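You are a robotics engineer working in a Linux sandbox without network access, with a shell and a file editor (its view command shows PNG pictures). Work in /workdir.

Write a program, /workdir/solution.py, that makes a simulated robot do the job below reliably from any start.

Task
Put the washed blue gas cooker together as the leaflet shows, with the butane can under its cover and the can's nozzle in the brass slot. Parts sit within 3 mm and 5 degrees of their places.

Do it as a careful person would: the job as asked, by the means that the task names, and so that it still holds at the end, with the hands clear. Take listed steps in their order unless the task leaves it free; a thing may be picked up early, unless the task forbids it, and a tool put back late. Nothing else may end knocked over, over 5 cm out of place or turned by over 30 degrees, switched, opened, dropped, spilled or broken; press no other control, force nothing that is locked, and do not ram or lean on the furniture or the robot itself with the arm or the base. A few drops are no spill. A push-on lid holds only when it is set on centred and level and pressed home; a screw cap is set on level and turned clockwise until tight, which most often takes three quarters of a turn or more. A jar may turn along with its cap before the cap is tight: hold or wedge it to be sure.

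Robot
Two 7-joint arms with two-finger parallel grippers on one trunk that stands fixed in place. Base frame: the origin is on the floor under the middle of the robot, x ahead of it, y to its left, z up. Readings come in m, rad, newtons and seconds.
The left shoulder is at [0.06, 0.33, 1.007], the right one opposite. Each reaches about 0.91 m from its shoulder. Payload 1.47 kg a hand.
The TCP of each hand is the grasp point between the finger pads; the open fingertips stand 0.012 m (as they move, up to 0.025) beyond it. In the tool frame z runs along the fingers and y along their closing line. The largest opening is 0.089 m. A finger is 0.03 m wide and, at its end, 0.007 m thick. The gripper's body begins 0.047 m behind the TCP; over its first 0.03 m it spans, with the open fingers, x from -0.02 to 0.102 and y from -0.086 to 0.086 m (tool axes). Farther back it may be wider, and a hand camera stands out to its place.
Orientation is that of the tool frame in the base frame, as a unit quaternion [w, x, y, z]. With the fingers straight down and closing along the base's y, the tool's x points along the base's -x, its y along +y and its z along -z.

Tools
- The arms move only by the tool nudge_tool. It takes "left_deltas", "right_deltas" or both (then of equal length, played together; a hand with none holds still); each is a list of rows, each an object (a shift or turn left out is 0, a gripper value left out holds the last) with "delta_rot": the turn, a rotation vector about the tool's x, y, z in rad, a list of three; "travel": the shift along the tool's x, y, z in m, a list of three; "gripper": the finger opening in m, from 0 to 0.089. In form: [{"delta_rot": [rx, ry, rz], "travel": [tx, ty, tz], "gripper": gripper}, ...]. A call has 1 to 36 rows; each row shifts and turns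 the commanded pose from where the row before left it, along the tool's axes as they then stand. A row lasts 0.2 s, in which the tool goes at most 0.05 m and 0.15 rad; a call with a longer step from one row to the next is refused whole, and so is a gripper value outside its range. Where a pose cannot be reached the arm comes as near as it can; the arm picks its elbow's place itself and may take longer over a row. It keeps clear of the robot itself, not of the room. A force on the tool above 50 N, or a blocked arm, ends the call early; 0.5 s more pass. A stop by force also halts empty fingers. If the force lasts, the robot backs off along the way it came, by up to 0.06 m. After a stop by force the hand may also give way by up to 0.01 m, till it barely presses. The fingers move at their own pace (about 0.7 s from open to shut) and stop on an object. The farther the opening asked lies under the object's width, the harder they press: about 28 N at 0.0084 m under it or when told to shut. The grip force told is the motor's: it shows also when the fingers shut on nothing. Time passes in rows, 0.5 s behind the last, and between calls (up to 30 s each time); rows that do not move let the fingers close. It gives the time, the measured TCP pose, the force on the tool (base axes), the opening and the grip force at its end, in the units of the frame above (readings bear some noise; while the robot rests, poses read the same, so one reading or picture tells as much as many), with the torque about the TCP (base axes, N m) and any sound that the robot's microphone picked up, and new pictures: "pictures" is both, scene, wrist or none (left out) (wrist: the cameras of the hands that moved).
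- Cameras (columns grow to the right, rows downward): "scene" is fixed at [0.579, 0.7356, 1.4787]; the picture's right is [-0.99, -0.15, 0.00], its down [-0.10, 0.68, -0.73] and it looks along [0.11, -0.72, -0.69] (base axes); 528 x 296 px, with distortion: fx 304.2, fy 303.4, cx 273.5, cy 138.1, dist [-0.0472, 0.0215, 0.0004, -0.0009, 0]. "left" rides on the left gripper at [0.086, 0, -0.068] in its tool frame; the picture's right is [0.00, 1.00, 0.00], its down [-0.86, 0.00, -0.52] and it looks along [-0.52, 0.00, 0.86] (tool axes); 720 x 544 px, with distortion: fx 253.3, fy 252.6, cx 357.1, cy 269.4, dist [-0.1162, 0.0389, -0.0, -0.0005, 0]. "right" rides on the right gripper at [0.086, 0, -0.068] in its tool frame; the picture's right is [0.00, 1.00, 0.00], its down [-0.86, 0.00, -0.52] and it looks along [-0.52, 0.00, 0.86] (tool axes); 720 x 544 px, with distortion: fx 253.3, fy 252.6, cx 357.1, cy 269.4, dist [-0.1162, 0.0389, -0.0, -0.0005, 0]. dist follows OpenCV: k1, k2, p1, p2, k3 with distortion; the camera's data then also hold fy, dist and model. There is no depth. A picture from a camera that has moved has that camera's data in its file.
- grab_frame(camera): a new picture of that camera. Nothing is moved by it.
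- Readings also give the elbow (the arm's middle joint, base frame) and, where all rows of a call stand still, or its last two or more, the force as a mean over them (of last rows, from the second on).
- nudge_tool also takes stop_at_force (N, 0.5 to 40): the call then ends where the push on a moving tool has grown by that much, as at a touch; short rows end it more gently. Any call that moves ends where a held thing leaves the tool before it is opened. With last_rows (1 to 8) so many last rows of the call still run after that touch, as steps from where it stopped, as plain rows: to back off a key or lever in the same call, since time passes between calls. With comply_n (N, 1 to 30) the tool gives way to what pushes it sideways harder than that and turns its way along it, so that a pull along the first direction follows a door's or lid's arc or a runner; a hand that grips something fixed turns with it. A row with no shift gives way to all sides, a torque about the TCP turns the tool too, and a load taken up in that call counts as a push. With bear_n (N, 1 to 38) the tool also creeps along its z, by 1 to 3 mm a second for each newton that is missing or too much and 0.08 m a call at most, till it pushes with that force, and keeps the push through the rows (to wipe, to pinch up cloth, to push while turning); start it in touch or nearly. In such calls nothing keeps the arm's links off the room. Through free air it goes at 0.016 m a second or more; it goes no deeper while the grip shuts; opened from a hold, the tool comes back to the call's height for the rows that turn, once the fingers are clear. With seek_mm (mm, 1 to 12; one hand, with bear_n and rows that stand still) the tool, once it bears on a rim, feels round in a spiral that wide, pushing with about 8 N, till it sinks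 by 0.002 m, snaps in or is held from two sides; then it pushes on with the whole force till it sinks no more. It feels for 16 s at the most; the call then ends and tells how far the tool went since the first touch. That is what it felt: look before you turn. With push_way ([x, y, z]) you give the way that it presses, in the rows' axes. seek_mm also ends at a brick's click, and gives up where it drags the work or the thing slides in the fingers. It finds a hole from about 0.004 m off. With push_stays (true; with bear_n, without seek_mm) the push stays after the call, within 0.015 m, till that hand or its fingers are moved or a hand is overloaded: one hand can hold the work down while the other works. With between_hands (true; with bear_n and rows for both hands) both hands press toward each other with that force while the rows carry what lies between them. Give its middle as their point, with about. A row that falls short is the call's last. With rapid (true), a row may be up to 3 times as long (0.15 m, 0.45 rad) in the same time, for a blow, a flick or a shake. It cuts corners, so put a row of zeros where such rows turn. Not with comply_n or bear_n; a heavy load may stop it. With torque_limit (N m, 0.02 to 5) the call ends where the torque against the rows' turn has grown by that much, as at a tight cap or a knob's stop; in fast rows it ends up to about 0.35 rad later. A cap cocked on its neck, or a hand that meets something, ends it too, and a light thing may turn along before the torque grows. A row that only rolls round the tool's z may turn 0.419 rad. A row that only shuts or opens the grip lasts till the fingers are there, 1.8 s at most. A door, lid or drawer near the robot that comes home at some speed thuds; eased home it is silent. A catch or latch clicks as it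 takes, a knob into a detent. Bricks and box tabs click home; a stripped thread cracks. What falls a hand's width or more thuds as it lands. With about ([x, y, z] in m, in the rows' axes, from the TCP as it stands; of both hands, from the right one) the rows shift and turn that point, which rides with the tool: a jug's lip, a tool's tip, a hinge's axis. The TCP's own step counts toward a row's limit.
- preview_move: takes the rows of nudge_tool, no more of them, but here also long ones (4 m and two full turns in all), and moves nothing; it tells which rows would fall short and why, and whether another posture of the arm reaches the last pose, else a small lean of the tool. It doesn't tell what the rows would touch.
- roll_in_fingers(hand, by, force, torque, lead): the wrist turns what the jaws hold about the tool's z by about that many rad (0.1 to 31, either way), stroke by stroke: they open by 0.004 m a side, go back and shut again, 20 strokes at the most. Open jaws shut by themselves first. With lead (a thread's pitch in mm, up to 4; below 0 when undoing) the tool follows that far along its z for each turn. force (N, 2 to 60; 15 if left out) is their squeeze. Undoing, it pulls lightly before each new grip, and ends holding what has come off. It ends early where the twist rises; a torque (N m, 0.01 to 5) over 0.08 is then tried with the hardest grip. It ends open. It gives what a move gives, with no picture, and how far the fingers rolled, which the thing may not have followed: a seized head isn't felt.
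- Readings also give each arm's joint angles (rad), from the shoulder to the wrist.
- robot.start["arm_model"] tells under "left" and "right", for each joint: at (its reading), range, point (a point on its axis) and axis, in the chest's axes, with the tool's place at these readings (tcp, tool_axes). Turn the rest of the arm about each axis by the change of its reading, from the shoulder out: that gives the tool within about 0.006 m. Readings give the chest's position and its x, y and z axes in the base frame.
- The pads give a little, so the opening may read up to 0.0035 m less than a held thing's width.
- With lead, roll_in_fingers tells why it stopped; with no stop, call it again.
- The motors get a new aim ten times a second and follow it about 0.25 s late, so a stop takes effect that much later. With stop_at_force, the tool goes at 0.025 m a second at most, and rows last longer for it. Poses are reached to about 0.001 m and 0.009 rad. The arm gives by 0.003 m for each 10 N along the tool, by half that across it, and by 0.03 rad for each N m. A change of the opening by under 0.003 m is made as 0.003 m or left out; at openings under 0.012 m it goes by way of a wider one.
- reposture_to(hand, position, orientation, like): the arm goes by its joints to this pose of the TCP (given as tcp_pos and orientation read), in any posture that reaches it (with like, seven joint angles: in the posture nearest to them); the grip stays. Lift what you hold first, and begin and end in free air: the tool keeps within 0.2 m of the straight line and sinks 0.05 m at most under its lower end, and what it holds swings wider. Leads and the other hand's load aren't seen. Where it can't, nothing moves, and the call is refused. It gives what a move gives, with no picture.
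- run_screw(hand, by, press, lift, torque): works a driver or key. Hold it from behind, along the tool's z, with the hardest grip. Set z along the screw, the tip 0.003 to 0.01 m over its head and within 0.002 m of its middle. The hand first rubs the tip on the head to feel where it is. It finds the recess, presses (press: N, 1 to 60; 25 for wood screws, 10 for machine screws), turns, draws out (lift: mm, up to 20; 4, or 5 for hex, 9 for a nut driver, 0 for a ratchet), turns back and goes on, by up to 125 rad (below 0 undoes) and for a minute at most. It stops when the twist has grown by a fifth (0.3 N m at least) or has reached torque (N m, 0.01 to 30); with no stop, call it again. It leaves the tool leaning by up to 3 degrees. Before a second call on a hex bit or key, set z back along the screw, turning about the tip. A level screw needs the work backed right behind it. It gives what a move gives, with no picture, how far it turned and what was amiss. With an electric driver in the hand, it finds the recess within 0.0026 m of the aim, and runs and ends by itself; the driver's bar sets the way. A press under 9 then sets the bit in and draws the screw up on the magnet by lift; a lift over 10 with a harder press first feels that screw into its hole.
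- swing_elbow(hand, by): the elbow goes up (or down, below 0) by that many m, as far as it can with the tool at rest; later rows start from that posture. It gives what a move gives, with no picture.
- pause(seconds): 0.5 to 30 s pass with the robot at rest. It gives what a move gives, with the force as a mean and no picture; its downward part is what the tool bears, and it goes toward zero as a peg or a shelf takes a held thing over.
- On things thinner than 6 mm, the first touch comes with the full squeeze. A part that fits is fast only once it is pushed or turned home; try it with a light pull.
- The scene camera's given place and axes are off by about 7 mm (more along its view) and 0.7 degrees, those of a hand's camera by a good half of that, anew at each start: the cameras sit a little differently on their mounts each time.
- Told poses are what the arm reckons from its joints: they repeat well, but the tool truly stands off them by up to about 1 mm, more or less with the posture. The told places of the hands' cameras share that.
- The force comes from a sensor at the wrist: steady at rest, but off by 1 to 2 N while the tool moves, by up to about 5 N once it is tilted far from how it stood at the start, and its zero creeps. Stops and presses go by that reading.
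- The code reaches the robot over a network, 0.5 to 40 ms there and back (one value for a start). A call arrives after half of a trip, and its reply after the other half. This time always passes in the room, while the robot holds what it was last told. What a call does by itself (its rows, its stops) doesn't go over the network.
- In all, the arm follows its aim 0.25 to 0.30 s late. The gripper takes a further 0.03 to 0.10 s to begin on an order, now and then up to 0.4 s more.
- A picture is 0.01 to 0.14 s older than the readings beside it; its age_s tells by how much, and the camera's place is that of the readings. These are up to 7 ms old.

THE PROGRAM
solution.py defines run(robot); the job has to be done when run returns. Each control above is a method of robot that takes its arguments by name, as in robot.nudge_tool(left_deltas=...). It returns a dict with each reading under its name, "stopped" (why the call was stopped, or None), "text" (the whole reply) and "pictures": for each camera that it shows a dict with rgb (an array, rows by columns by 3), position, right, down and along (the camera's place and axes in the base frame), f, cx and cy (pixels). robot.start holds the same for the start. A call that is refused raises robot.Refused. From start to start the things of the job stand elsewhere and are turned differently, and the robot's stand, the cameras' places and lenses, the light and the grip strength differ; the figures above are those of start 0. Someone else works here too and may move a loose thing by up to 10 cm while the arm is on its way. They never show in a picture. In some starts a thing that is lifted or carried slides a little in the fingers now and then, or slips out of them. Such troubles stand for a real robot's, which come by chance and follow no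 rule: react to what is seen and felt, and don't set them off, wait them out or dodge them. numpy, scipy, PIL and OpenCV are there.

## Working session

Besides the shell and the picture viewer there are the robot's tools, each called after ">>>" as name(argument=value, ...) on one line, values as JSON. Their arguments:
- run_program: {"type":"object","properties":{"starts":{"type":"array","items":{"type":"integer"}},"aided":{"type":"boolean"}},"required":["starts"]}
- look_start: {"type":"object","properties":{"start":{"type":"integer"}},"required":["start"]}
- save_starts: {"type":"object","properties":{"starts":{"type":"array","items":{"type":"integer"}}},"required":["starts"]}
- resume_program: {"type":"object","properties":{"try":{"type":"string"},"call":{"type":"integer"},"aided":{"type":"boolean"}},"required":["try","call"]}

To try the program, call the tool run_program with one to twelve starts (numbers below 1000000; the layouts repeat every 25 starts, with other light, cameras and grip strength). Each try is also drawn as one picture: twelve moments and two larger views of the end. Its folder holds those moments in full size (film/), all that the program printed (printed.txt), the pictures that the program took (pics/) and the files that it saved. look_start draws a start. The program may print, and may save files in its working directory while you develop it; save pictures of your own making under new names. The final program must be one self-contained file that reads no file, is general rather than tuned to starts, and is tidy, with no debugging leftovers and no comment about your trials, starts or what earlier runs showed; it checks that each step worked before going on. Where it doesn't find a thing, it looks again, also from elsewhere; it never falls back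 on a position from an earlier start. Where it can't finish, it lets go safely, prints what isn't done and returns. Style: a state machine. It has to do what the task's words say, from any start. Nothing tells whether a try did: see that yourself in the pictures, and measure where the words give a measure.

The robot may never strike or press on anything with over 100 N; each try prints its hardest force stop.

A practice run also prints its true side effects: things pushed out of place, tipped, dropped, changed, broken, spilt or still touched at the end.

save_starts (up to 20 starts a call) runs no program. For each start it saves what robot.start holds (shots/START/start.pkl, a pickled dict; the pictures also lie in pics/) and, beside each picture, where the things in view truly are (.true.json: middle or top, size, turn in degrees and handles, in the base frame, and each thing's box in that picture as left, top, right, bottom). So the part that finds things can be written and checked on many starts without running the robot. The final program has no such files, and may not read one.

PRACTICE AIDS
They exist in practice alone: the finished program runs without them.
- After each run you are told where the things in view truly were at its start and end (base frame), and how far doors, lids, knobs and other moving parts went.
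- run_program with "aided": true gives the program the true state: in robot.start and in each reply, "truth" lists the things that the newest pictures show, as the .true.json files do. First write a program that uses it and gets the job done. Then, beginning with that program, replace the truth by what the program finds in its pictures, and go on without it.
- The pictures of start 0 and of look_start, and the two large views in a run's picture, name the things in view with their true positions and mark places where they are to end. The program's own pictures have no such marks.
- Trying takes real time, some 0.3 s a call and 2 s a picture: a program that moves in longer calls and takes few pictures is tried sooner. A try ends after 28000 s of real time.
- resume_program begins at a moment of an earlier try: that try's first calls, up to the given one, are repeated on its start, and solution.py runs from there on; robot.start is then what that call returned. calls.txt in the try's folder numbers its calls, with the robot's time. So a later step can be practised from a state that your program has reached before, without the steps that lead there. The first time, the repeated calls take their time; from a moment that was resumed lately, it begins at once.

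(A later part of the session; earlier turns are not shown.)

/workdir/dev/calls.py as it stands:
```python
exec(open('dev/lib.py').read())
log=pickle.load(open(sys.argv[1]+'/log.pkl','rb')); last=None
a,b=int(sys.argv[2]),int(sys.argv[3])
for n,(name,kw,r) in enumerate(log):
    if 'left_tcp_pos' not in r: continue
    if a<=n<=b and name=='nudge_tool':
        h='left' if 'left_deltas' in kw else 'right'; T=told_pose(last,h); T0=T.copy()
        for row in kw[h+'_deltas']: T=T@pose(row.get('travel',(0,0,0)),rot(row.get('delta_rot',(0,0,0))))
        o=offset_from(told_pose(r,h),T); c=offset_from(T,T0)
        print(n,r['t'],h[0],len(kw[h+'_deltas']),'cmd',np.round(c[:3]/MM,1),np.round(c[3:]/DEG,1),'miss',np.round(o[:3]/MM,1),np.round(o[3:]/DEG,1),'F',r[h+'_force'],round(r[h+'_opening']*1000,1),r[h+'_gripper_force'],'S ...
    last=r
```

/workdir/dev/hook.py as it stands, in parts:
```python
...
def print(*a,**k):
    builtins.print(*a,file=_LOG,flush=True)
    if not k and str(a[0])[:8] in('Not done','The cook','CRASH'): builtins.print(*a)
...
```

```bash
cd /workdir; python dev/brief.py runs/013_*
```

```text
== runs/013_start25
  #33 insert drip pan left ['859.4', '860.0', '858.3', '859.9', '860.2', '846.8']    at[-0.8 -0.8  0.4] F[ 0.  -0.2  0.5]
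  #122 CARRY black ca: #124 SLIP z844.9 F[-0.1 -0.4  0.4] open0.0
  #122 CARRY black ca: Setback in CARRY: the part has left the hand.
#130 SEARCH
  #130 SEARC black ca: seating black cap einf m0.00 s0 off[0. 0. 0.] err[  50.4 -290.8   96.5] yaw0.0 tilt0.0/0
  #130 SEARC black ca: find black cap (True,) m0.89 s216 at[651.1 325.  751.9] err[ 1.1  1.  -0.1] yaw0.0 tilt0.0/0
#140 APPROACH black cap left cost0.5 lean15 spot=False
  #158 insert black cap left ['880.8', '876.8']    at[-0.6 -0.1  2.1] F[0.5 0.2 0.3]
  #191 insert pan support right ['893.3', '883.6']    at[0.2 0.4 0. ] F[-0.1  0.   0.7]
  #243 CARRY can cove: #245 SLIP z909.2 F[-0.2  0.2  0.4] open0.0
  #243 CARRY can cove: Setback in CARRY: the part has left the hand.
#251 SEARCH
  #251 SEARC can cove: seating can cover e0.75 m0.36 s294 off[ 2.  -0.5 -0. ] err[ 49.7 224.4  27.1] yaw-26.4 tilt0.1/0
  #261 REVIE can cove: seating can cover einf m0.10 s247 off[ 1.2 -1.8  0. ] err[ 48.2 225.6  27.2] yaw-26.7 tilt0.1/0
#267 SEARCH
  #267 SEARC can cove: seating can cover einf m0.22 s452 off[ 0.6  3.2 -0. ] err[ 53.2 226.1  27.2] yaw-26.4 tilt0.1/0
  #267 SEARC can cove: find can cover (True,) m0.65 s328 at[ 645.6 -324.2  751.8] err[-0.4 -0.2 -0.2] yaw0.3 tilt0.0/0
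#276 APPROACH can cover right cost0.1 lean15 spot=False
== runs/013_start26
  #0 SURVE: find black cap () m0.74 s72 at[595.5 546.8 738.6] err[ 1.5  2.2 -4.6] yaw0.0 tilt11.4/11
  #0 SURVE: find silver cup () m0.58 s458 at[532.5 389.  760.5] err[-8.1 -8.6  5.1] yaw0.0 tilt61.9/59
#15 APPROACH cooker body left cost0.0 lean0 spot=True
#25 DRAG
#32 APPROACH cooker body left cost0.0 lean0 spot=True
#42 DRAG
  #76 APPRO silver c: refind silver cup m0.69 s136 moved[ 7.4  8.8 -4.8] err[-0.7 -0.9  0.7] yaw0.0 tilt61.0/59
#79 APPROACH silver cup left cost0.8 lean33 spot=False
  #107 APPRO brass ri: find black cap () m0.38 s79 at[877.2 399.4 757. ] err[ 288.  -146.9   12.1] yaw0.0 tilt43.7/11
  #107 APPRO brass ri: refind black cap m0.38 s79 moved[ 282.5 -150.4   23.8] err[ 288.  -146.9   12.1] yaw0.0 tilt43.7/11
#110 APPROACH brass ring left cost0.4 lean0 spot=False
  #120 LIFT brass ri: held m0.64 s108 change[-1.6  0.2  0.6][-0.1 -0.7 -0. ] err[ 1.8 -3.4 -2.3] yaw0.0 tilt0.6/1
  #125 ALIGN brass ri: held m0.47 s108 change[-0. -0.  0.][-0.6 -0.  -0. ] err[ 0.5 -3.6 -1.6] yaw0.0 tilt0.4/1
#136 SEARCH
  #136 SEARC brass ri: find black cap (False,) m0.52 s70 at[604.7 535.2 750. ] err[11.2 -9.4  6.8] yaw0.0 tilt12.5/11
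  #136 SEARC brass ri: find black cap (True,) m0.52 s70 at[604.7 535.2 750. ] err[11.2 -9.4  6.8] yaw0.0 tilt12.5/11
  #145 APPRO black ca: find black cap () m0.56 s50 at[869.5 402.9 752.4] err[ 277.6 -142.8    9. ] yaw0.0 tilt17.9/11
  #145 APPRO black ca: refind black cap m0.56 s50 moved[ 264.8 -132.3    2.4] err[ 277.6 -142.8    9. ] yaw0.0 tilt17.9/11
#148 APPROACH black cap left cost2.7 lean43 spot=False
  #148 APPRO black ca: find black cap () None
  #148 APPRO black ca: refind black cap None
#151 SEARCH
  #151 SEARC black ca: find black cap (False,) m0.55 s69 at[609.1 531.5 754.2] err[ 15.5 -12.9  11. ] yaw0.0 tilt13.7/11
  #151 SEARC black ca: find black cap (True,) m0.41 s106 at[767.6 111.8 797.5] err[ 174.  -440.6   50.4] yaw0.0 tilt65.8/11
#160 APPROACH black cap left cost0.5 lean14 spot=False
  #160 APPRO black ca: find black cap () None
  #160 APPRO black ca: refind black cap m0.50 s72 moved[-14.6  11.9  -7.8] err[ 1.  -0.7  3.2] yaw0.0 tilt16.7/11
#163 APPROACH black cap left cost0.5 lean17 spot=False
  #163 APPRO black ca: refind black cap m0.69 s72 moved[ 0.7 -1.1 -6.2] err[ 1.3 -2.1 -3. ] yaw0.0 tilt13.7/11
#166 APPROACH black cap left cost0.8 lean17 spot=False
  #176 LIFT black ca: #177 SLIP z807.7 F[ 0.4 -0.1 -0.4] open0.0
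  #176 LIFT black ca: Setback in LIFT: the part has left the hand.
#183 SEARCH
  #183 SEARC black ca: seating black cap einf m0.00 s0 off[0. 0. 0.] err[  32.6 -419.7  105.1] yaw0.0 tilt0.1/12
  #183 SEARC black ca: find black cap (True,) m0.82 s216 at[600.5 542.8 742.9] err[ 0.7 -0.8 -0.2] yaw0.0 tilt11.6/12
#193 APPROACH black cap left cost0.5 lean27 spot=False
  #205 CARRY black ca: #207 SLIP z871.7 F[0.1 0.  0.5] open0.0
  #205 CARRY black ca: Setback in CARRY: the part has left the hand.
#213 SEARCH
  #213 SEARC black ca: seating black cap einf m0.13 s128 off[-0.3 -0.3 -0. ] err[  17.3 -238.    96.1] yaw0.0 tilt0.1/0
  #213 SEARC black ca: find black cap (True,) m0.79 s216 at[615.7 362.8 751.4] err[ 0.7 -0.2 -0.6] yaw0.0 tilt0.0/0
#223 APPROACH black cap left cost0.5 lean0 spot=False
  #229 GRASP black ca: refind black cap m0.70 s72 moved[ 57.5 -12.2   0. ] err[ 1.4 -0.7 -0.6] yaw0.0 tilt0.0/0
#238 APPROACH black cap left cost0.5 lean0 spot=False
  #279 CARRY pan supp: held m0.51 s319 change[-11.3   0.1  38.6][0.3 0.2 0.1] err[  0.3  -0.4 -35.2] yaw-0.0 tilt0.5/5
  #284 CARRY pan supp: held m0.80 s299 change[  6.9  -0.1 -35.4][-0.4 -5.2 -0. ] err[0.6 0.1 0.4] yaw-0.3 tilt5.0/5
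#303 APPROACH butane can left cost3.1 lean90 spot=True
  #315 LIFT butane c: held m0.33 s134 change[0.2 0.1 0.1][-0.   0.2 -0.3] err[ 0.1 -0.9 21.3] yaw0.0 tilt0.5/0
  #317 CARRY butane c: held m0.25 s132 change[-1.4 -0.1 -0.8][-0.  -0.2  0.1] err[14.8 12.7 -0.3] yaw0.0 tilt90.0/90
  #330 INSPE butane c: find butane can () None
  #330 INSPE butane c: refind butane can None
#331 SEARCH
  #331 SEARC butane c: seating butane can einf m0.28 s53 off[-2.1 -0.8  0. ] err[134.2 233.4  29.3] yaw0.0 tilt90.0/90
  #331 SEARC butane c: find butane can (False,) None
  #331 SEARC butane c: find butane can (True,) m0.70 s497 at[ 578.1 -165.9  778.8] err[ 0.1  0.  -0.8] yaw0.0 tilt89.7/90
#344 APPROACH butane can left cost3.1 lean34 spot=False
  #359 CARRY butane c: #361 SLIP z922.7 F[-1.4  1.1 -0.2] open0.0
  #359 CARRY butane c: Setback in CARRY: the part has left the hand.
#367 SEARCH
  #367 SEARC butane c: seating butane can einf m0.21 s26 off[2.3 0.7 0. ] err[ 47.6 283.7  29.3] yaw0.0 tilt90.0/90
  #367 SEARC butane c: find butane can (False,) None
  #367 SEARC butane c: find butane can (True,) m0.70 s472 at[ 678.7 -223.7  779.2] err[-0.2 -0.8 -0.7] yaw0.0 tilt89.9/90
#379 APPROACH butane can right cost3.1 lean0 spot=True
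#405 APPROACH butane can left cost3.1 lean33 spot=False
  #426 ALIGN butane c: held m0.64 s94 change[-2.5  0.1  4.5][ 0.1  2.6 -0.1] err[ 0.3 -0.1 -0.6] yaw0.0 tilt87.3/86
  #452 CARRY can cove: find cooker body () None
  #452 CARRY can cove: refind cooker body m0.40 s54 moved[-0.5  0.7 -0. ] err[-0.1 -0.3 -0.2] yaw-0.0 tilt0.0/0
  #456 ALIGN can cove: find cooker body () None
  #456 ALIGN can cove: refind cooker body m0.35 s25 moved[-0.4  0.2 -0. ] err[-0.5 -0.1 -0.2] yaw-0.1 tilt0.0/0
  #458 insert can cover right ['916.4', '916.6', '918.7', '874.6']    at[-0.4 -0.6  0.3] F[ 0.6 -0.1  0.4]
  #476 REVIE can cove: seating black cap e0.90 m0.74 s143 off[-0.7 -2.   1.3] err[-0.8 -2.3 -1.1] yaw0.0 tilt3.4/0
== runs/013_start29
  #94 INSPE brass ri: seating brass ring e2.24 m0.55 s78 off[-0.9  2.5 -5.7] err[-4.3 -1.1 -5.4] yaw0.0 tilt5.5/0
  #115 LIFT black ca: #116 SLIP z813.8 F[-0.6  0.2  0.5] open11.2
  #115 LIFT black ca: Setback in LIFT: the part has left the hand.
#122 SEARCH
  #122 SEARC black ca: seating black cap einf m0.00 s0 off[0. 0. 0.] err[  15.3 -414.2   97.2] yaw0.0 tilt0.0/0
  #122 SEARC black ca: find black cap (True,) m0.85 s216 at[651.8 380.7 752.3] err[-1.2  0.7  0.3] yaw0.0 tilt0.0/0
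#132 APPROACH black cap left cost0.6 lean15 spot=False
  #144 CARRY black ca: #146 SLIP z857.3 F[-0.6  0.1  0.6] open0.0
  #144 CARRY black ca: Setback in CARRY: the part has left the hand.
#152 SEARCH
  #152 SEARC black ca: seating black cap einf m0.00 s0 off[0. 0. 0.] err[  -6.7 -300.2   97.2] yaw0.0 tilt0.0/0
  #152 SEARC black ca: find black cap (True,) m0.86 s216 at[673.1 266.5 752.3] err[-1.9  0.5  0.3] yaw0.0 tilt0.0/0
#162 APPROACH black cap left cost0.6 lean15 spot=False
  #249 INSPE butane c: seating butane can einf m0.30 s162 off[-2.3  1.4  1.9] err[-2.3  7.8 -7.5] yaw0.0 tilt90.8/84
  #249 INSPE butane c: seating butane can einf m0.22 s455 off[-1.7 -0.1  0. ] err[-1.1  8.1 -9.7] yaw0.0 tilt90.1/84
#256 SEARCH
  #256 SEARC butane c: seating butane can einf m0.35 s450 off[-1.5  0.6  0. ] err[-1.8  8.3 -9.7] yaw0.0 tilt90.1/84
  #256 SEARC butane c: find butane can (False,) None
  #256 SEARC butane c: find butane can (True,) m0.72 s486 at[608.1  93.7 811.8] err[-1.3 -0.7 -0.2] yaw0.0 tilt84.1/84
#265 APPROACH butane can left cost0.3 lean31 spot=False
  #265 APPRO butane c: find butane can () None
  #309 CARRY can cove: held m0.66 s154 change[-1.6 -0.   4.8][-0.1 -1.9  0. ] err[ 0.  -0.1  0.6] yaw0.6 tilt1.9/2
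== runs/013_start32
  #33 INSER drip pan: #35 SLIP z872.5 F[-0.1  0.3 -0.1] open0.0
  #33 INSER drip pan: Setback in INSERT: the part has left the hand.
#41 SEARCH
  #95 CARRY brass ri: #97 SLIP z877.6 F[0.1 0.2 0. ] open0.0
  #95 CARRY brass ri: Setback in CARRY: the part has left the hand.
#103 SEARCH
  #103 SEARC brass ri: seating brass ring einf m0.33 s230 off[0.1 0.1 2.7] err[  -4.2 -145.    90.7] yaw0.0 tilt9.3/0
  #103 SEARC brass ri: find brass ring (True,) m0.79 s350 at[613.7 177.4 752.4] err[-0.3  0.4  0.9] yaw0.0 tilt0.0/0
#112 APPROACH brass ring left cost0.4 lean0 spot=False
  #130 insert brass ring left ['868.7', '869.4', '867.1']    at[ 0.9 -1.9  2.6] F[ 1.2 -1.9 -2.1]
  #157 CARRY black ca: #159 SLIP z828.2 F[-0.2  0.7  0.1] open0.0
  #157 CARRY black ca: Setback in CARRY: the part has left the hand.
#165 SEARCH
  #165 SEARC black ca: seating black cap einf m0.00 s0 off[0. 0. 0.] err[  77.  -358.7   97. ] yaw0.0 tilt0.0/0
  #165 SEARC black ca: find black cap (True,) m0.87 s216 at[531.9 393.3 752.4] err[-0.1  1.3  0.4] yaw0.0 tilt0.0/0
#175 APPROACH black cap left cost0.5 lean0 spot=False
  #216 CARRY pan supp: #218 SLIP z941.7 F[0.5 0.1 0.1] open0.0
  #216 CARRY pan supp: Setback in CARRY: the part has left the hand.
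#224 SEARCH
  #224 SEARC pan supp: seating pan support einf m0.00 s0 off[0. 0. 0.] err[-14.9 328.   70.1] yaw10.1 tilt0.0/0
  #224 SEARC pan supp: find pan support (True,) m0.85 s986 at[ 623.7 -295.2  752.4] err[-0.3 -0.2  0.9] yaw0.3 tilt0.0/0
#233 APPROACH pan support right cost0.0 lean0 spot=False
  #309 insert can cover right ['917.7', '919.0', '918.6', '918.3', '918.2', '881.6', '880.4', '880.9', '879.9']    at[0.1 0.7 7.8] F[ 2.2 -0.1 -1.8]
== runs/013_start33
== runs/013_start34
  #34 insert drip pan left ['858.8', '847.1']    at[ 0.3 -0.4  0.1] F[ 0.5  0.  -0.1]
  #64 insert silver cup left ['858.6', '848.7']    at[-0.4 -0.2  0.6] F[ 0.2 -0.3  0.1]
#159 APPROACH butane can left cost0.7 lean90 spot=True
#187 APPROACH butane can left cost0.7 lean30 spot=False
  #246 REVIE can cove: seating black cap e1.03 m0.70 s142 off[-0.3 -1.4  1.7] err[-1.1 -0.5  0.4] yaw0.0 tilt3.7/0
```

View /workdir/runs/013_start34/film.png

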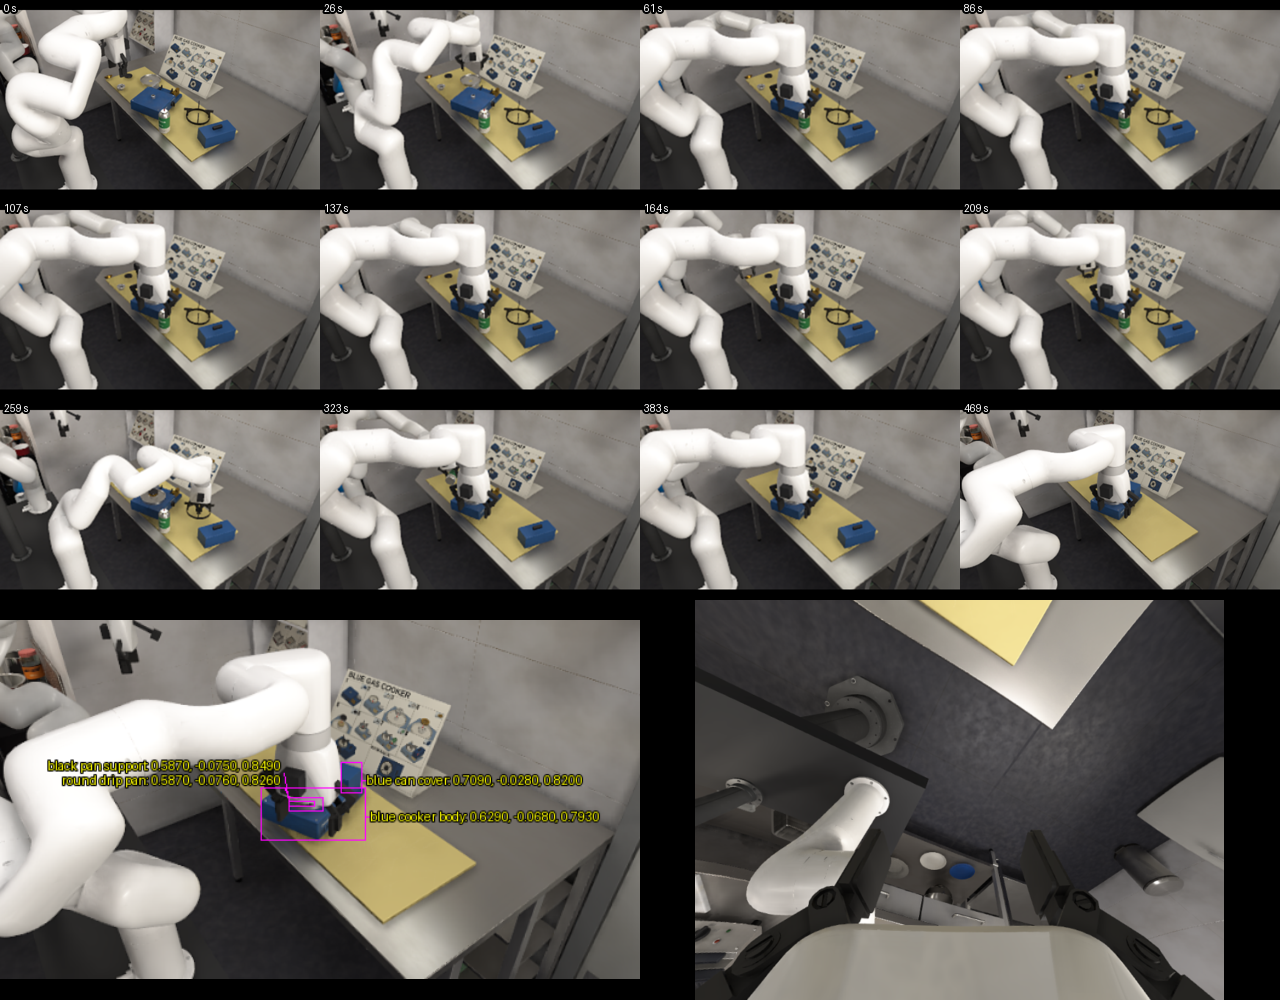

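```bash
cd /workdir; grep -h "seating" runs/013_*/dev.log | sort | awk '{print}' | cut -c1-140
```

```text
   seating black cap e0.27 m0.65 s72 off[ 0.6 -0.4  0. ] err[ 1.7 -0.8 -2. ] yaw0.0 tilt0.0/0
   seating black cap e0.33 m0.67 s72 off[-0.8  0.4  0. ] err[ 0.5  0.8 -1. ] yaw0.0 tilt0.0/0
   seating black cap e0.42 m0.70 s71 off[-0.5  1.1  0. ] err[-0.9 -1.3 -1.4] yaw0.0 tilt0.0/0
   seating black cap e0.49 m0.69 s70 off[1.4 0.  0. ] err[-0.9 -2.2 -0.9] yaw0.0 tilt0.0/0
   seating black cap e0.50 m0.73 s138 off[0.2 1.4 0. ] err[-1.2 -0.6 -1.5] yaw0.0 tilt0.1/0
   seating black cap e0.55 m0.72 s144 off[-0.5  1.5  0. ] err[-0.1  0.3 -1.6] yaw0.0 tilt0.1/0
   seating black cap e0.57 m0.53 s72 off[-0.6 -1.5  0. ] err[ 0.1 -2.2 -1.2] yaw0.0 tilt0.3/0
   seating black cap e0.59 m0.73 s144 off[-0.5  1.6  0. ] err[ 0.   0.3 -1. ] yaw0.0 tilt0.1/0
   seating black cap e0.82 m0.80 s142 off[-1.3 -0.8  1.7] err[-0.5  1.5  0.4] yaw0.0 tilt2.2/0
   seating black cap e0.84 m0.74 s72 off[-0.1  0.2  0.7] err[-0.7  0.2 -1. ] yaw0.0 tilt3.4/0
   seating black cap e0.84 m0.79 s140 off[ 0.1 -0.6  2.3] err[ 0.2 -0.7  1.3] yaw0.0 tilt1.2/0
   seating black cap e0.90 m0.74 s143 off[-0.7 -2.   1.3] err[-0.8 -2.3 -1.1] yaw0.0 tilt3.4/0
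   seating black cap e1.03 m0.70 s142 off[-0.3 -1.4  1.7] err[-1.1 -0.5  0.4] yaw0.0 tilt3.7/0
   seating black cap einf m0.00 s0 off[0. 0. 0.] err[  -6.7 -300.2   97.2] yaw0.0 tilt0.0/0
   seating black cap einf m0.00 s0 off[0. 0. 0.] err[  15.3 -414.2   97.2] yaw0.0 tilt0.0/0
   seating black cap einf m0.00 s0 off[0. 0. 0.] err[  32.6 -419.7  105.1] yaw0.0 tilt0.1/12
   seating black cap einf m0.00 s0 off[0. 0. 0.] err[  50.4 -290.8   96.5] yaw0.0 tilt0.0/0
   seating black cap einf m0.00 s0 off[0. 0. 0.] err[  77.  -358.7   97. ] yaw0.0 tilt0.0/0
   seating black cap einf m0.13 s128 off[-0.3 -0.3 -0. ] err[  17.3 -238.    96.1] yaw0.0 tilt0.1/0
   seating brass ring e0.20 m0.52 s352 off[ 0.5 -0.2  0. ] err[-0.5  0.3  0.9] yaw0.0 tilt0.0/0
   seating brass ring e0.24 m0.45 s114 off[ 0.2  0.6 -0. ] err[-0.4  1.1  0.7] yaw0.0 tilt0.0/0
   seating brass ring e0.24 m0.51 s117 off[ 0.1 -0.7 -0. ] err[ 1.1 -0.6  1.2] yaw0.0 tilt0.0/0
   seating brass ring e0.28 m0.47 s114 off[ 0.8  0.2 -0. ] err[ 0.4 -2.6 -0.3] yaw0.0 tilt0.1/0
   seating brass ring e0.33 m0.51 s116 off[-0.6  0.7 -0. ] err[0.1 0.8 0.2] yaw0.0 tilt0.0/0
   seating brass ring e0.34 m0.48 s114 off[ 0.6 -0.8  0. ] err[ 1.2 -1.   0.5] yaw0.0 tilt0.3/0
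   seating brass ring e2.24 m0.55 s78 off[-0.9  2.5 -5.7] err[-4.3 -1.1 -5.4] yaw0.0 tilt5.5/0
   seating brass ring einf m0.33 s230 off[0.1 0.1 2.7] err[  -4.2 -145.    90.7] yaw0.0 tilt9.3/0
   seating butane can e0.12 m0.61 s162 off[-0.1 -0.3  0. ] err[-0.6  0.7 -0.5] yaw0.0 tilt90.0/90
   seating butane can e0.42 m0.68 s151 off[ 0.  -1.2  0. ] err[ 0.3 -1.  -1. ] yaw0.0 tilt90.0/90
   seating butane can e0.45 m0.60 s170 off[-0.4  1.2  0. ] err[-1.2  0.7 -0.3] yaw0.0 tilt90.0/90
   seating butane can e0.46 m0.59 s151 off[-0.5 -1.2  0. ] err[ 0.9  0.2 -1. ] yaw0.0 tilt89.8/90
   seating butane can e0.62 m0.63 s166 off[0.7 1.6 0. ] err[-0.  -0.2 -0. ] yaw0.0 tilt89.9/90
   seating butane can e0.69 m0.56 s162 off[1.2 1.5 0. ] err[2.2 0.  0.4] yaw0.0 tilt90.0/90
   seating butane can einf m0.21 s26 off[2.3 0.7 0. ] err[ 47.6 283.7  29.3] yaw0.0 tilt90.0/90
   seating butane can einf m0.22 s455 off[-1.7 -0.1  0. ] err[-1.1  8.1 -9.7] yaw0.0 tilt90.1/84
   seating butane can einf m0.28 s53 off[-2.1 -0.8  0. ] err[134.2 233.4  29.3] yaw0.0 tilt90.0/90
   seating butane can einf m0.30 s162 off[-2.3  1.4  1.9] err[-2.3  7.8 -7.5] yaw0.0 tilt90.8/84
   seating butane can einf m0.35 s450 off[-1.5  0.6  0. ] err[-1.8  8.3 -9.7] yaw0.0 tilt90.1/84
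   seating can cover e0.06 m0.84 s250 off[ 0.  -0.2  0. ] err[0.5 0.3 1. ] yaw-0.2 tilt0.1/0
   seating can cover e0.10 m0.81 s132 off[ 0.3  0.1 -0. ] err[0.3 0.  1.1] yaw-0.1 tilt0.0/0
   seating can cover e0.13 m0.83 s242 off[-0.3  0.2 -0. ] err[-2.  -0.2  0.3] yaw0.7 tilt0.1/0
   seating can cover e0.23 m0.81 s117 off[ 0.1  0.6 -0. ] err[-0.2 -0.3  1. ] yaw0.5 tilt0.0/0
   seating can cover e0.24 m0.84 s166 off[-0.6 -0.2 -0. ] err[0.6 0.6 1.1] yaw-0.5 tilt0.1/0
   seating can cover e0.29 m0.87 s285 off[-0.5 -0.7 -0. ] err[-0.2  1.6  0.5] yaw-0.3 tilt0.1/0
   seating can cover e0.36 m0.83 s126 off[-0.2 -1.  -0. ] err[0.5 0.4 0.2] yaw-0.3 tilt0.0/0
   seating can cover e0.44 m0.88 s267 off[ 1.1 -0.6  0. ] err[-1.2  0.2 -0.1] yaw0.3 tilt0.4/0
   seating can cover e0.46 m0.85 s292 off[-0.5 -1.2 -0. ] err[ 0.3 -1.8 -0.9] yaw-0.0 tilt0.2/0
   seating can cover e0.47 m0.79 s166 off[-0.5 -1.2 -0. ] err[-1.1  0.6  0.7] yaw-0.4 tilt0.0/0
   seating can cover e0.56 m0.81 s240 off[-1.  -1.2 -0. ] err[-1.1  0.8  0.3] yaw-0.6 tilt0.1/0
   seating can cover e0.58 m0.63 s162 off[ 1.5 -0.6  0. ] err[-1.6  0.4  0. ] yaw0.2 tilt0.4/0
   seating can cover e0.75 m0.36 s294 off[ 2.  -0.5 -0. ] err[ 49.7 224.4  27.1] yaw-26.4 tilt0.1/0
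   seating can cover einf m0.10 s247 off[ 1.2 -1.8  0. ] err[ 48.2 225.6  27.2] yaw-26.7 tilt0.1/0
   seating can cover einf m0.22 s452 off[ 0.6  3.2 -0. ] err[ 53.2 226.1  27.2] yaw-26.4 tilt0.1/0
   seating drip pan e0.11 m0.84 s181 off[0.3 0.1 0. ] err[ 0.6  1.5 -0.3] yaw0.0 tilt0.1/0
   seating drip pan e0.26 m0.78 s180 off[ 0.5 -0.5  0. ] err[-0.8 -0.3  0.3] yaw0.0 tilt0.0/0
   seating drip pan e0.27 m0.76 s180 off[ 0.6 -0.4  0. ] err[ 0.6 -0.4  0.2] yaw0.0 tilt0.3/0
   seating drip pan e0.32 m0.72 s176 off[ 0.9 -0.3  0. ] err[ 0.5 -1.3 -0.5] yaw0.0 tilt0.1/0
   seating drip pan e0.33 m0.66 s177 off[-0.   0.9  0. ] err[-1.5  0.2  0.3] yaw0.0 tilt0.0/0
   seating drip pan e0.44 m0.87 s533 off[ 0.   1.2 -0. ] err[0.2 1.  0.6] yaw0.0 tilt0.0/0
   seating pan support e0.05 m0.70 s319 off[-0.1 -0.  -0. ] err[-0.7 -0.5  1.3] yaw0.2 tilt0.0/0
   seating pan support e0.07 m0.76 s618 off[ 0.2 -0.  -0. ] err[-1.7  0.3  0.6] yaw0.1 tilt0.1/0
   seating pan support e0.09 m0.78 s616 off[-0.2 -0.2 -0. ] err[ 0.7 -0.5  1.1] yaw-0.1 tilt0.1/0
   seating pan support e0.20 m0.72 s336 off[-0.1  0.6  0. ] err[ 0.5 -0.4  0.6] yaw-0.2 tilt0.0/0
   seating pan support e0.21 m0.76 s666 off[ 0.2  0.5 -0. ] err[ 0.2 -1.7 -0.4] yaw0.2 tilt0.2/0
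   seating pan support e0.22 m0.77 s627 off[-0.5 -0.3 -0. ] err[0.  0.8 0.8] yaw-0.2 tilt0.1/0
   seating pan support e0.26 m0.68 s337 off[ 0.7  0.2 -0. ] err[-0.1  0.   0.7] yaw-0.5 tilt0.4/0
   seating pan support e0.27 m0.75 s283 off[-0.6 -0.5  0. ] err[ 1.2 -0.4  1.4] yaw-0.2 tilt0.0/0
   seating pan support e0.31 m0.79 s280 off[-0.7 -0.4  0. ] err[ 0.2 -0.4  1.3] yaw-0.2 tilt0.1/0
   seating pan support e0.36 m0.79 s658 off[1.  0.3 0. ] err[-0.5  0.5  0.7] yaw-0.5 tilt0.4/0
   seating pan support e0.36 m0.80 s653 off[-1.  -0.1  0. ] err[-0.7 -0.2  0.5] yaw-0.4 tilt0.1/0
   seating pan support e0.38 m0.78 s326 off[-1.1 -0.1  0. ] err[-0.7 -0.4  0.7] yaw-0.4 tilt0.1/0
   seating pan support e0.39 m0.81 s653 off[-1.1 -0.1  0. ] err[-0.7 -0.1  1.1] yaw-0.4 tilt0.1/0
   seating pan support einf m0.00 s0 off[0. 0. 0.] err[-14.9 328.   70.1] yaw10.1 tilt0.0/0
   seating silver cup e0.05 m0.61 s138 off[-0.  -0.1  0. ] err[-2.  -0.2  0.4] yaw0.0 tilt0.0/0
   seating silver cup e0.11 m0.65 s134 off[ 0.3 -0.1  0. ] err[ 0.  -1.2 -0.3] yaw0.0 tilt0.0/0
   seating silver cup e0.13 m0.72 s140 off[-0.3  0.3  0. ] err[1.1 0.4 1. ] yaw0.0 tilt0.0/0
   seating silver cup e0.17 m0.76 s141 off[ 0.4 -0.3  0. ] err[-0.5 -0.3  0.9] yaw0.0 tilt0.1/0
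   seating silver cup e0.19 m0.63 s139 off[-0.   0.5  0. ] err[ 0.7  0.9 -0.1] yaw0.0 tilt0.0/0
   seating silver cup e0.31 m0.51 s141 off[ 0.9 -0.1  0. ] err[ 1.  -0.9  0.3] yaw0.0 tilt0.3/0
```

```bash
cd /workdir; sed -n '/^#2[0-9][0-9] APPROACH butane/,/^#30[0-9] /p' runs/013_start29/dev.log | cut -c1-170 | head -70; sed -n '1,45p' runs/013_start26/dev.log | cut -c1-170
```

```text
#219 APPROACH butane can left cost1.4 lean75 spot=False
   refind butane can m0.74 s184 moved[-2.2  0.  -0. ] err[-2.3  0.4  0.3] yaw0.0 tilt0.0/0
#225 GRASP
   there sc0.85 s176 d[ 0.4  0.4 -0.7]
   opening 55.2 miss[ 0.7 -0.1  0. ]
#232 LIFT
   held m0.65 s176 change[0.5 0.1 1.8][-0.   0.3 -0. ] err[-1.6  0.8 -0.6] yaw0.0 tilt0.2/0
#234 CARRY
   held m0.73 s176 change[ 0.   0.  -0.5][-0.  -0.2 -0. ] err[-1.2  0.6  0.6] yaw0.0 tilt90.2/90
   refind cooker body m0.67 s466 moved[-0.5  0.7 -0.3] err[-1.   0.4  0.6] yaw0.4 tilt0.0/0
#239 ALIGN
   held m0.68 s176 change[ 0.2 -0.1  0.1][0.  0.1 0.1] err[-1.1  0.4  0.1] yaw0.0 tilt90.0/90
   refind cooker body m0.59 s469 moved[-0.2 -0.1 -0.3] err[-1.2  0.4  0.3] yaw0.4 tilt0.0/0
#241 INSERT
   #244 touch z820.3 F[-0.1 -0.1  0.3] open55.2
   at[ 1.1 -0.7  1. ] F[-0.1 -0.1  0.3]
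#244 RELEASE
#249 INSPECT
   refind cooker body m0.70 s551 moved[ 0.1 -0.2  0.2] err[-1.1  0.2  0.5] yaw0.4 tilt0.0/0
   seating butane can einf m0.30 s162 off[-2.3  1.4  1.9] err[-2.3  7.8 -7.5] yaw0.0 tilt90.8/84
   refind cooker body m0.68 s1362 moved[-0.4 -0.3 -0.2] err[-1.5 -0.1  0.2] yaw0.4 tilt0.1/0
   seating butane can einf m0.22 s455 off[-1.7 -0.1  0. ] err[-1.1  8.1 -9.7] yaw0.0 tilt90.1/84
#256 PLAN
#256 SEARCH
   seating butane can einf m0.35 s450 off[-1.5  0.6  0. ] err[-1.8  8.3 -9.7] yaw0.0 tilt90.1/84
   find butane can (False,) None
   find butane can (True,) m0.72 s486 at[608.1  93.7 811.8] err[-1.3 -0.7 -0.2] yaw0.0 tilt84.1/84
#265 PLAN
#265 APPROACH butane can left cost0.3 lean31 spot=False
   find butane can () None
   refind butane can m0.51 s170 moved[-0.2  0.7 -0.4] err[-1.5 -0.4 -0.9] yaw0.0 tilt84.4/84
#270 GRASP
   there sc0.79 s169 d[0.3 0.8 1. ]
   opening 55.6 miss[0.5 0.3 0.2]
#277 LIFT
   held m0.59 s155 change[ 1.9  0.  -1.4][-0.   0.5 -0.2] err[-1.1  0.6  0.8] yaw0.0 tilt84.2/84
#279 CARRY
   held m0.60 s155 change[0.1 0.  0.1][-0.   0.2  0.1] err[-1.7  0.2  0.4] yaw0.0 tilt90.0/90
   refind cooker body m0.69 s511 moved[0.1 0.2 0.3] err[-1.4  0.1  0.5] yaw0.4 tilt0.1/0
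#283 ALIGN
   held m0.59 s155 change[-0.4 -0.1  0. ][-0.  -0.2  0.1] err[-1.4  0.2  0.4] yaw0.0 tilt90.0/90
   refind cooker body m0.69 s526 moved[0.1 0.2 0.2] err[-1.3  0.3  0.7] yaw0.4 tilt0.0/0
#285 INSERT
   #288 touch z819.0 F[ 0.1 -0.3  0.1] open55.6
   at[0.  0.3 1.1] F[ 0.1 -0.3  0.1]
#288 RELEASE
#293 INSPECT
   refind cooker body m0.73 s588 moved[ 0.  -0.2 -0.1] err[-1.2  0.1  0.6] yaw0.4 tilt0.1/0
   seating butane can e0.45 m0.60 s170 off[-0.4  1.2  0. ] err[-1.2  0.7 -0.3] yaw0.0 tilt90.0/90
The butane can is in place.
#294 PLAN
#294 APPROACH can cover right cost0.4 lean30 spot=False
   refind can cover m0.87 s166 moved[0.5 0.1 0. ] err[0.8 0.3 0.3] yaw0.3 tilt0.0/0
#300 GRASP
#0 SURVEY
   find cooker body () m0.56 s974 at[738.1 126.2 752. ] err[-0.5  0.2  0.3] yaw0.4 tilt0.0/0
   find can cover () m0.61 s476 at[ 720.  -317.3  751.5] err[-1.  -1.3 -0.5] yaw-0.1 tilt0.0/0
   find butane can () m0.61 s708 at[ 584.1 -117.4  751. ] err[ 0.1 -0.4 -0.5] yaw0.0 tilt0.0/0
   find drip pan () m0.77 s476 at[786.5 323.5 751.6] err[ 1.5 -1.5 -0.4] yaw0.0 tilt0.0/0
   find pan support () m0.77 s1311 at[ 753.7 -120.1  751.6] err[-0.3 -1.1  0.1] yaw-0.6 tilt0.0/0
   find brass ring () m0.78 s115 at[711.3 510.5 751.6] err[ 1.3 -0.5  0.1] yaw0.0 tilt0.0/0
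   find black cap () m0.74 s72 at[595.5 546.8 738.6] err[ 1.5  2.2 -4.6] yaw0.0 tilt11.4/11
   find silver cup () m0.58 s458 at[532.5 389.  760.5] err[-8.1 -8.6  5.1] yaw0.0 tilt61.9/59
   board [709.3  90.6 751.4] [ 3.6 -0.5 -5.4] [-6.   1.4  2.2]
#15 PLAN
#15 APPROACH cooker body left cost0.0 lean0 spot=True
   refind cooker body m0.77 s253 moved[ 0.1 -0.3 -0. ] err[ 1.1 -1.7 -0.3] yaw0.2 tilt0.0/0
#18 GRASP
   there sc0.86 s177 d[0.  0.4 0. ]
   opening 23.5 miss[ 0.   1.1 -0.5]
#25 DRAG
   find cooker body () m0.80 s260 at[686.4 123.9 751.4] err[ 1.1 -2.  -0.3] yaw-0.4 tilt0.0/0
   refind cooker body m0.80 s260 moved[ 3.6 -1.1  0. ] err[ 1.1 -2.  -0.3] yaw-0.4 tilt0.0/0
#32 PLAN
#32 APPROACH cooker body left cost0.0 lean0 spot=True
   refind cooker body m0.76 s281 moved[-0.5  0.4  0.1] err[ 0.7 -1.7 -0.2] yaw-0.4 tilt0.1/0
#35 GRASP
   there sc0.72 s223 d[0.2 0.  0.1]
   opening 23.5 miss[0.2 0.4 0.3]
#42 DRAG
   refind cooker body m0.75 s283 moved[ 0.4 -0.8  0. ] err[ 0.2 -1.8 -0.1] yaw-0.1 tilt0.1/0
#49 PLAN
#49 APPROACH drip pan left cost0.2 lean0 spot=False
   refind drip pan m0.69 s191 moved[-0.5 -0.5  0. ] err[ 0.4 -1.8 -0.6] yaw0.0 tilt0.0/0
#52 GRASP
   there sc0.80 s163 d[ 0.1  0.2 -0.2]
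   opening 3.1 miss[-0.   0.2  0.2]
#59 LIFT
   held m0.65 s150 change[-1.2 -0.3  0.8][ 0.6 -0.5 -0. ] err[ 1.  -1.8 -0.7] yaw0.0 tilt1.0/1
#61 CARRY
   held m0.68 s149 change[ 0.1 -0.2  0. ][ 0.3 -0.1  0. ] err[ 0.3 -2.4 -1. ] yaw0.0 tilt0.4/1
   refind cooker body m0.56 s138 moved[ 0.3 -0.1 -0.4] err[ 0.4 -1.8 -0.5] yaw-0.1 tilt0.1/0
#65 ALIGN
   held m0.67 s150 change[ 0.1 -0.2 -0.1][0.1 0.2 0. ] err[ 0.9 -1.3 -0.2] yaw0.0 tilt0.2/0
   refind cooker body m0.55 s120 moved[ 0.2 -0.   0.2] err[ 0.6 -1.8 -0.3] yaw-0.2 tilt0.1/0
#67 INSERT
   #70 touch z846.6 F[ 0.  -0.2  0.3] open3.1
   at[0.2 0.4 0.3] F[ 0.  -0.2  0.3]
#70 RELEASE
```

```bash
cd /workdir; python dev/calls.py runs/013_start29 241 250; echo; python dev/calls.py runs/013_start29 285 294; ls runs/013_start29/pics | sed -n '1,200p' | tr '\n' ' '
```

```text
241 452.2 l 2 cmd [0. 0. 0.] [0. 0. 0.] miss [-0.1 -0.1 -0.3] [0. 0. 0.] F [-0.5, 0.2, -1.0] 55.2 28.0  
242 453.2 l 2 cmd [-0.4 -0.1 -6.2] [0.  0.1 0. ] miss [0.3 1.  0. ] [-0.  -0.2 -0. ] F [0.0, 0.0, -1.6] 55.2 28.0  
243 454.1 l 2 cmd [0. 0. 0.] [0. 0. 0.] miss [-0.2 -0.2  0.2] [-0.  -0.  -0.1] F [0.0, -0.3, -1.3] 55.2 28.4  
244 461.4 l 33 cmd [  0.   -0.4 -49. ] [0.  0.  0.1] miss [ 1.1 -1.1  5.9] [-0.  -0.  -0.1] F [-0.1, -0.1, 0.3] 55.2 28.0 STOP 
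245 462.7 l 1 cmd [0. 0. 0.] [0. 0. 0.] miss [-0.1  0.1  0. ] [0.  0.1 0.1] F [-0.3, 0.0, 0.0] 58.0 0.0  
246 463.6 l 2 cmd [0. 0. 0.] [0. 0. 0.] miss [0. 0. 0.] [-0.  -0.1 -0.1] F [-0.4, -0.2, 0.1] 58.0 0.3  
247 467.4 l 16 cmd [-0.  0. 80.] [0. 0. 0.] miss [-0.1 -0.1 -1. ] [0. 0. 0.] F [-0.2, -0.1, 0.3] 58.0 0.1  
248 468.5 l 1 cmd [0. 0. 0.] [0. 0. 0.] miss [0. 0. 0.] [0. 0. 0.] F [-0.4, -0.4, 0.5] 88.8 0.0  
249 469.5 l 2 cmd [0. 0. 0.] [0. 0. 0.] miss [0. 0. 0.] [0. 0. 0.] F [-0.6, -0.1, 0.3] 88.8 0.0  
250 470.4 l 2 cmd [0. 0. 0.] [0. 0. 0.] miss [0. 0. 0.] [0. 0. 0.] F [-0.5, 0.0, 0.3] 88.8 0.2  

285 531.9 l 2 cmd [0. 0. 0.] [0. 0. 0.] miss [0.1 0.1 0.4] [-0.  -0.1  0. ] F [-0.3, -0.1, -1.3] 55.6 27.9  
286 533.3 l 2 cmd [ 0.4  0.2 -5.7] [-0.1 -0.1  0.2] miss [-0.3 -0.3 -0.2] [ 0.1  0.2 -0.2] F [-0.6, -0.1, -1.5] 55.6 27.7  
287 534.2 l 2 cmd [0. 0. 0.] [0. 0. 0.] miss [ 0.1 -0.1  0.4] [-0.  -0.1  0. ] F [-0.4, -0.1, -1.5] 55.6 27.7  
288 541.4 l 33 cmd [  0.1   0.3 -49.1] [-0.1 -0.   0.1] miss [0.  0.3 5.8] [ 0.1  0.  -0.1] F [0.1, -0.3, 0.1] 55.6 27.8 STOP 
289 542.7 l 1 cmd [0. 0. 0.] [0. 0. 0.] miss [0.1 0.  0.1] [0. 0. 0.] F [-0.2, 0.1, 0.5] 57.6 0.2  
290 543.7 l 2 cmd [0. 0. 0.] [0. 0. 0.] miss [-0.1  0.  -0.1] [0. 0. 0.] F [-0.6, -0.1, 0.8] 57.6 0.0  
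291 547.4 l 16 cmd [-0.  0. 80.] [0. 0. 0.] miss [0.3 0.4 0. ] [-0.1 -0.1 -0.1] F [-0.5, 0.2, 0.4] 57.6 0.0  
292 548.6 l 1 cmd [0. 0. 0.] [0. 0. 0.] miss [ 0.   0.  -0.1] [0. 0. 0.] F [-0.2, 0.2, 0.5] 88.8 0.0  
293 549.5 l 2 cmd [0. 0. 0.] [0. 0. 0.] miss [0. 0. 0.] [0. 0. 0.] F [-0.3, 0.1, 0.5] 88.8 0.0  
294 550.5 l 2 cmd [0. 0. 0.] [0. 0. 0.] miss [0. 0. 0.] [0. 0. 0.] F [-0.4, 0.3, 0.6] 88.8 0.0  
000_left.json 000_left.png 000_right.json 000_right.png 000_scene.json 000_scene.png 004_left.json 004_left.png 006_left.json 006_left.png 009_left.json 009_left.png 013_right.json 013_right.png 016_right.json 016_right.png 018_right.json 018_right.png 024_left.json 024_left.png 031_left.json 031_left.png 036_left.json 036_left.png 041_left.json 041_left.png 043_left.json 043_left.png 055_left.json 055_left.png 059_left.json 059_left.png 066_left.json 066_left.png 071_left.json 071_left.png 074_left.json 074_left.png 077_left.json 077_left.png 088_left.json 088_left.png 092_left.json 092_left.png 098_left.json 098_left.png 102_left.json 102_left.png 107_left.json 107_left.png 109_left.json 109_left.png 119_left.json 119_left.png 125_right.json 125_right.png 129_right.json 129_right.png 135_left.json 135_left.png 140_left.json 140_left.png 150_left.json 150_left.png 153_left.json 153_left.png 157_left.json 157_left.png 162_left.json 162_left.png 165_left.json 165_left.png 171_left.json 171_left.png 175_left.json 175_left.png 184_left.json 184_left.png 187_left.json 187_left.png 191_left.json 191_left.png 195_left.json 195_left.png 199_left.json 199_left.png 204_left.json 204_left.png 209_left.json 209_left.png 212_left.json 212_left.png 214_left.json 214_left.png 224_left.json 224_left.png 230_right.json 230_right.png 236_right.json 236_right.png 240_right.json 240_right.png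 245_right.json 245_right.png 248_right.json 248_right.png 257_right.json 257_right.png 264_left.json 264_left.png 269_left.json 269_left.png 274_left.json 274_left.png 279_left.json 279_left.png 281_left.json 281_left.png 291_left.json 291_left.png 294_left.json 294_left.png 297_left.json 297_left.png 300_left.json 300_left.png 304_left.json 304_left.png 307_left.json 307_left.png 312_left.json 312_left.png 318_left.json 318_left.png 322_left.json 322_left.png 326_left.json 326_left.png 328_left.json 328_left.png 338_left.json 338_left.png 344_right.json 344_right.png 349_right.json 349_right.png 354_right.json 354_right.png 360_right.json 360_right.png 362_right.json 362_right.png 373_right.json 373_right.png 381_left.json 381_left.png 384_left.json 384_left.png 
```

```bash
cd /workdir; cat dev/f1.py dev/env.py dev/data.py; python - <<'E'
import pickle
log=pickle.load(open('runs/013_start29/log.pkl','rb'))
for n,(name,kw,r) in enumerate(log):
    if r['pictures'] and 230<n<300: print(n,{c:(p.get('file'),list(p)) for c,p in r['pictures'].items()}.keys(), r['t'])
print(r.keys()); print(log[249][2]['pictures'])
E
cat runs/013_start29/pics/281_left.json | head -c 700
```

```text
exec(open('dev/lib.py').read())
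def views_of(d,upto=None):
    pics,log=load_run(d); L={'left':Lens(),'right':Lens()}
    V=[View(rgb(p),r[h+'_opening'],L[h]) for h,p,r,t in pics[:upto]]
    return V,L,pics[:upto][-1][3]
def err(k,th,T,truth):
    t=truth.get(NAMES[k])
    if t is None: return '?'
    c=apply(T,th.shape.middle if k!='body' else [0,-0.009,0.0413]); d=(c-t['centre'])/MM
    y=wrap(heading(T)-(t['yaw']+(90 if k=='board' else 0))*DEG,th.period)/DEG if not th.round else 0
    bad='!!' if np.abs(d).max()>3 or abs(y)>2 or abs(tilt(T)/DEG-t['tilt'])>5 else ''
    return f"{bad}{np.abs(d).max():.1f}mm"+(f" y{y:.0f}" if abs(y)>1 else '')+(f" t{tilt(T)/DEG:.0f}/{t['tilt']}" if tilt(T)>DEG or t['tilt'] else '')
if __name__=='__main__':
  for d in sys.argv[1:]:
    t0=time.time(); V,L,truth=views_of(d,8)
    for h in L: align_lens(L[h],[v for v in V if v.lens is L[h]])
    m0={h:(L[h].mount[:3,3]-NOMINAL_MOUNT[:3,3])/MM for h in L}
    W=World(); W.poses[BOARD]=find_board(V); out=[]
    if W.poses[BOARD] is None: print(d,'no board'); continue
    sc={}
    for k in ('body','cover','can','pan','support','ring','cap','cup'):
        t1=time.time(); f=find(KEY[k],W,V)
        if f: W.poses[KEY[k]]=f.pose
        sc[k]=f'{f.merit:.2f}' if f else 'NONE'
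        if k=='body' and f: calibrate(W,V)
    calibrate(W,V)
    print(d[-7:],f'{time.time()-t0:.0f}s',end='')
    print('    ',' | '.join(f"{k} {sc.get(k,'')} {err(k,th,W.poses[th],truth) if th in W.poses else '!!'}" for k,th in KEY.items()),flush=True)
import sys,time; sys.path.insert(0,'dev')
from data import *
for f in ('src/a_geom.py','src/b_kin.py','src/c_shapes.py','dev/pm.py','src/e_fit.py'): exec(compile(open(f).read(),f,'exec'))
np.set_printoptions(precision=2,suppress=True,linewidth=170)
def draw(view,items,centre=None,half=100,out=500,others=()):
    px=[]
    for sh,T in items:
        t=Trace(view,sh,T,others)
        if len(t.points): px.append((t.place(T)[1],t.outline))
    if centre is None:
        allp=np.vstack([p for p,o in px]) if px else np.array([[360,270.]])
        centre=(allp.min(0)+allp.max(0))/2; half=max(np.ptp(allp,axis=0).max()/2+8,20)
    s=out/(2*half); M=np.array([[s,0,(half-centre[0])*s],[0,s,(half-centre[1])*s]])
    im=cv2.warpAffine(np.clip(view.image,0,255).astype(np.uint8),M,(out,out),flags=cv2.INTER_CUBIC)
    for p,o in px:
        for q,oo in zip(p@M[:,:2].T+M[:,2],o): cv2.circle(im,(int(q[0]*16),int(q[1]*16)),20,(255,0,0) if oo else (0,255,0),-1,cv2.LINE_AA,4)
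    return im
def sheet(ims,cols,fn='v/a.png'):
    h,w=ims[0].shape[:2]; W=np.zeros((h*((len(ims)+cols-1)//cols),w*cols,3),np.uint8)
    for k,i in enumerate(ims): W[h*(k//cols):h*(k//cols+1),w*(k%cols):w*(k%cols+1)]=i
    Image.fromarray(W).save(fn)
def tpose(name,t):
    if name=='body': return pose([*t['centre'][:2],t['centre'][2]-0.0413],rot(Z*t['yaw']*DEG))@pose([0,0.009,0])
    return pose([*t['centre'][:2],t['centre'][2]-t['size'][2]/2],rot(Z*t['yaw']*DEG))
import pickle,glob,json,os,numpy as np
from PIL import Image
def load_run(d):
    """list of (hand, picture dict, reply, truth dict) for the wrist pictures of a run"""
    f=glob.glob(d+'/**/log.pkl',recursive=True)[0]
    log=pickle.load(open(f,'rb'))
    files={h:sorted(glob.glob(f'{d}/pics/*_{h}.png')) for h in ('left','right','scene')}
    out=[];T={};last=None
    for name,kw,r in log:
        if 'left_tcp_pos' in r: last=r
        for t in r.get('truth') or []: T[t['name']]=t
        for h,p in r['pictures'].items():
            fn=files[h].pop(0)
            if h=='scene': continue
            j=json.load(open(fn[:-3]+'json')); assert np.allclose(j['position'],p['position'],atol=2e-4),fn
            p=dict(p); p['file']=fn
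            out.append((h,p,last,dict(T)))
    return out,log
def rgb(p):
    if 'rgb' not in p: p['rgb']=np.array(Image.open(p['file']).convert('RGB'))
    return p
NAMES={'body':'blue cooker body','pan':'round drip pan','support':'black pan support','cup':'silver burner cup','ring':'brass flame ring','cap':'black burner cap','can':'green butane can','cover':'blue can cover','board':'yellow prep board','leaflet':'gas cooker leaflet'}
234 dict_keys(['left']) 437.1
239 dict_keys(['left']) 449.2
241 dict_keys(['left']) 452.2
250 dict_keys(['left']) 470.4
253 dict_keys(['left']) 474.1
256 dict_keys(['left']) 479.9
259 dict_keys(['left']) 484.4
262 dict_keys(['left']) 489.2
265 dict_keys(['left']) 496.8
270 dict_keys(['left']) 510.4
275 dict_keys(['left']) 518.4
279 dict_keys(['left']) 524.4
283 dict_keys(['left']) 528.8
285 dict_keys(['left']) 531.9
294 dict_keys(['left']) 550.5
dict_keys(['stopped', 'every row is in reach', 'truth', 'pictures'])
{}
{"position": [0.7814, 0.1331, 0.8997], "right": [-0.0248, -0.7064, 0.7073], "down": [-0.6769, 0.5326, 0.5082], "along": [-0.7357, -0.4662, -0.4914], "f": 253.3, "cx": 357.1, "cy": 269.4, "fy": 252.6, "dist": [-0.1162, 0.0389, -0.0, -0.0005, 0], "model": "radial", "age_s": 0.032}
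```

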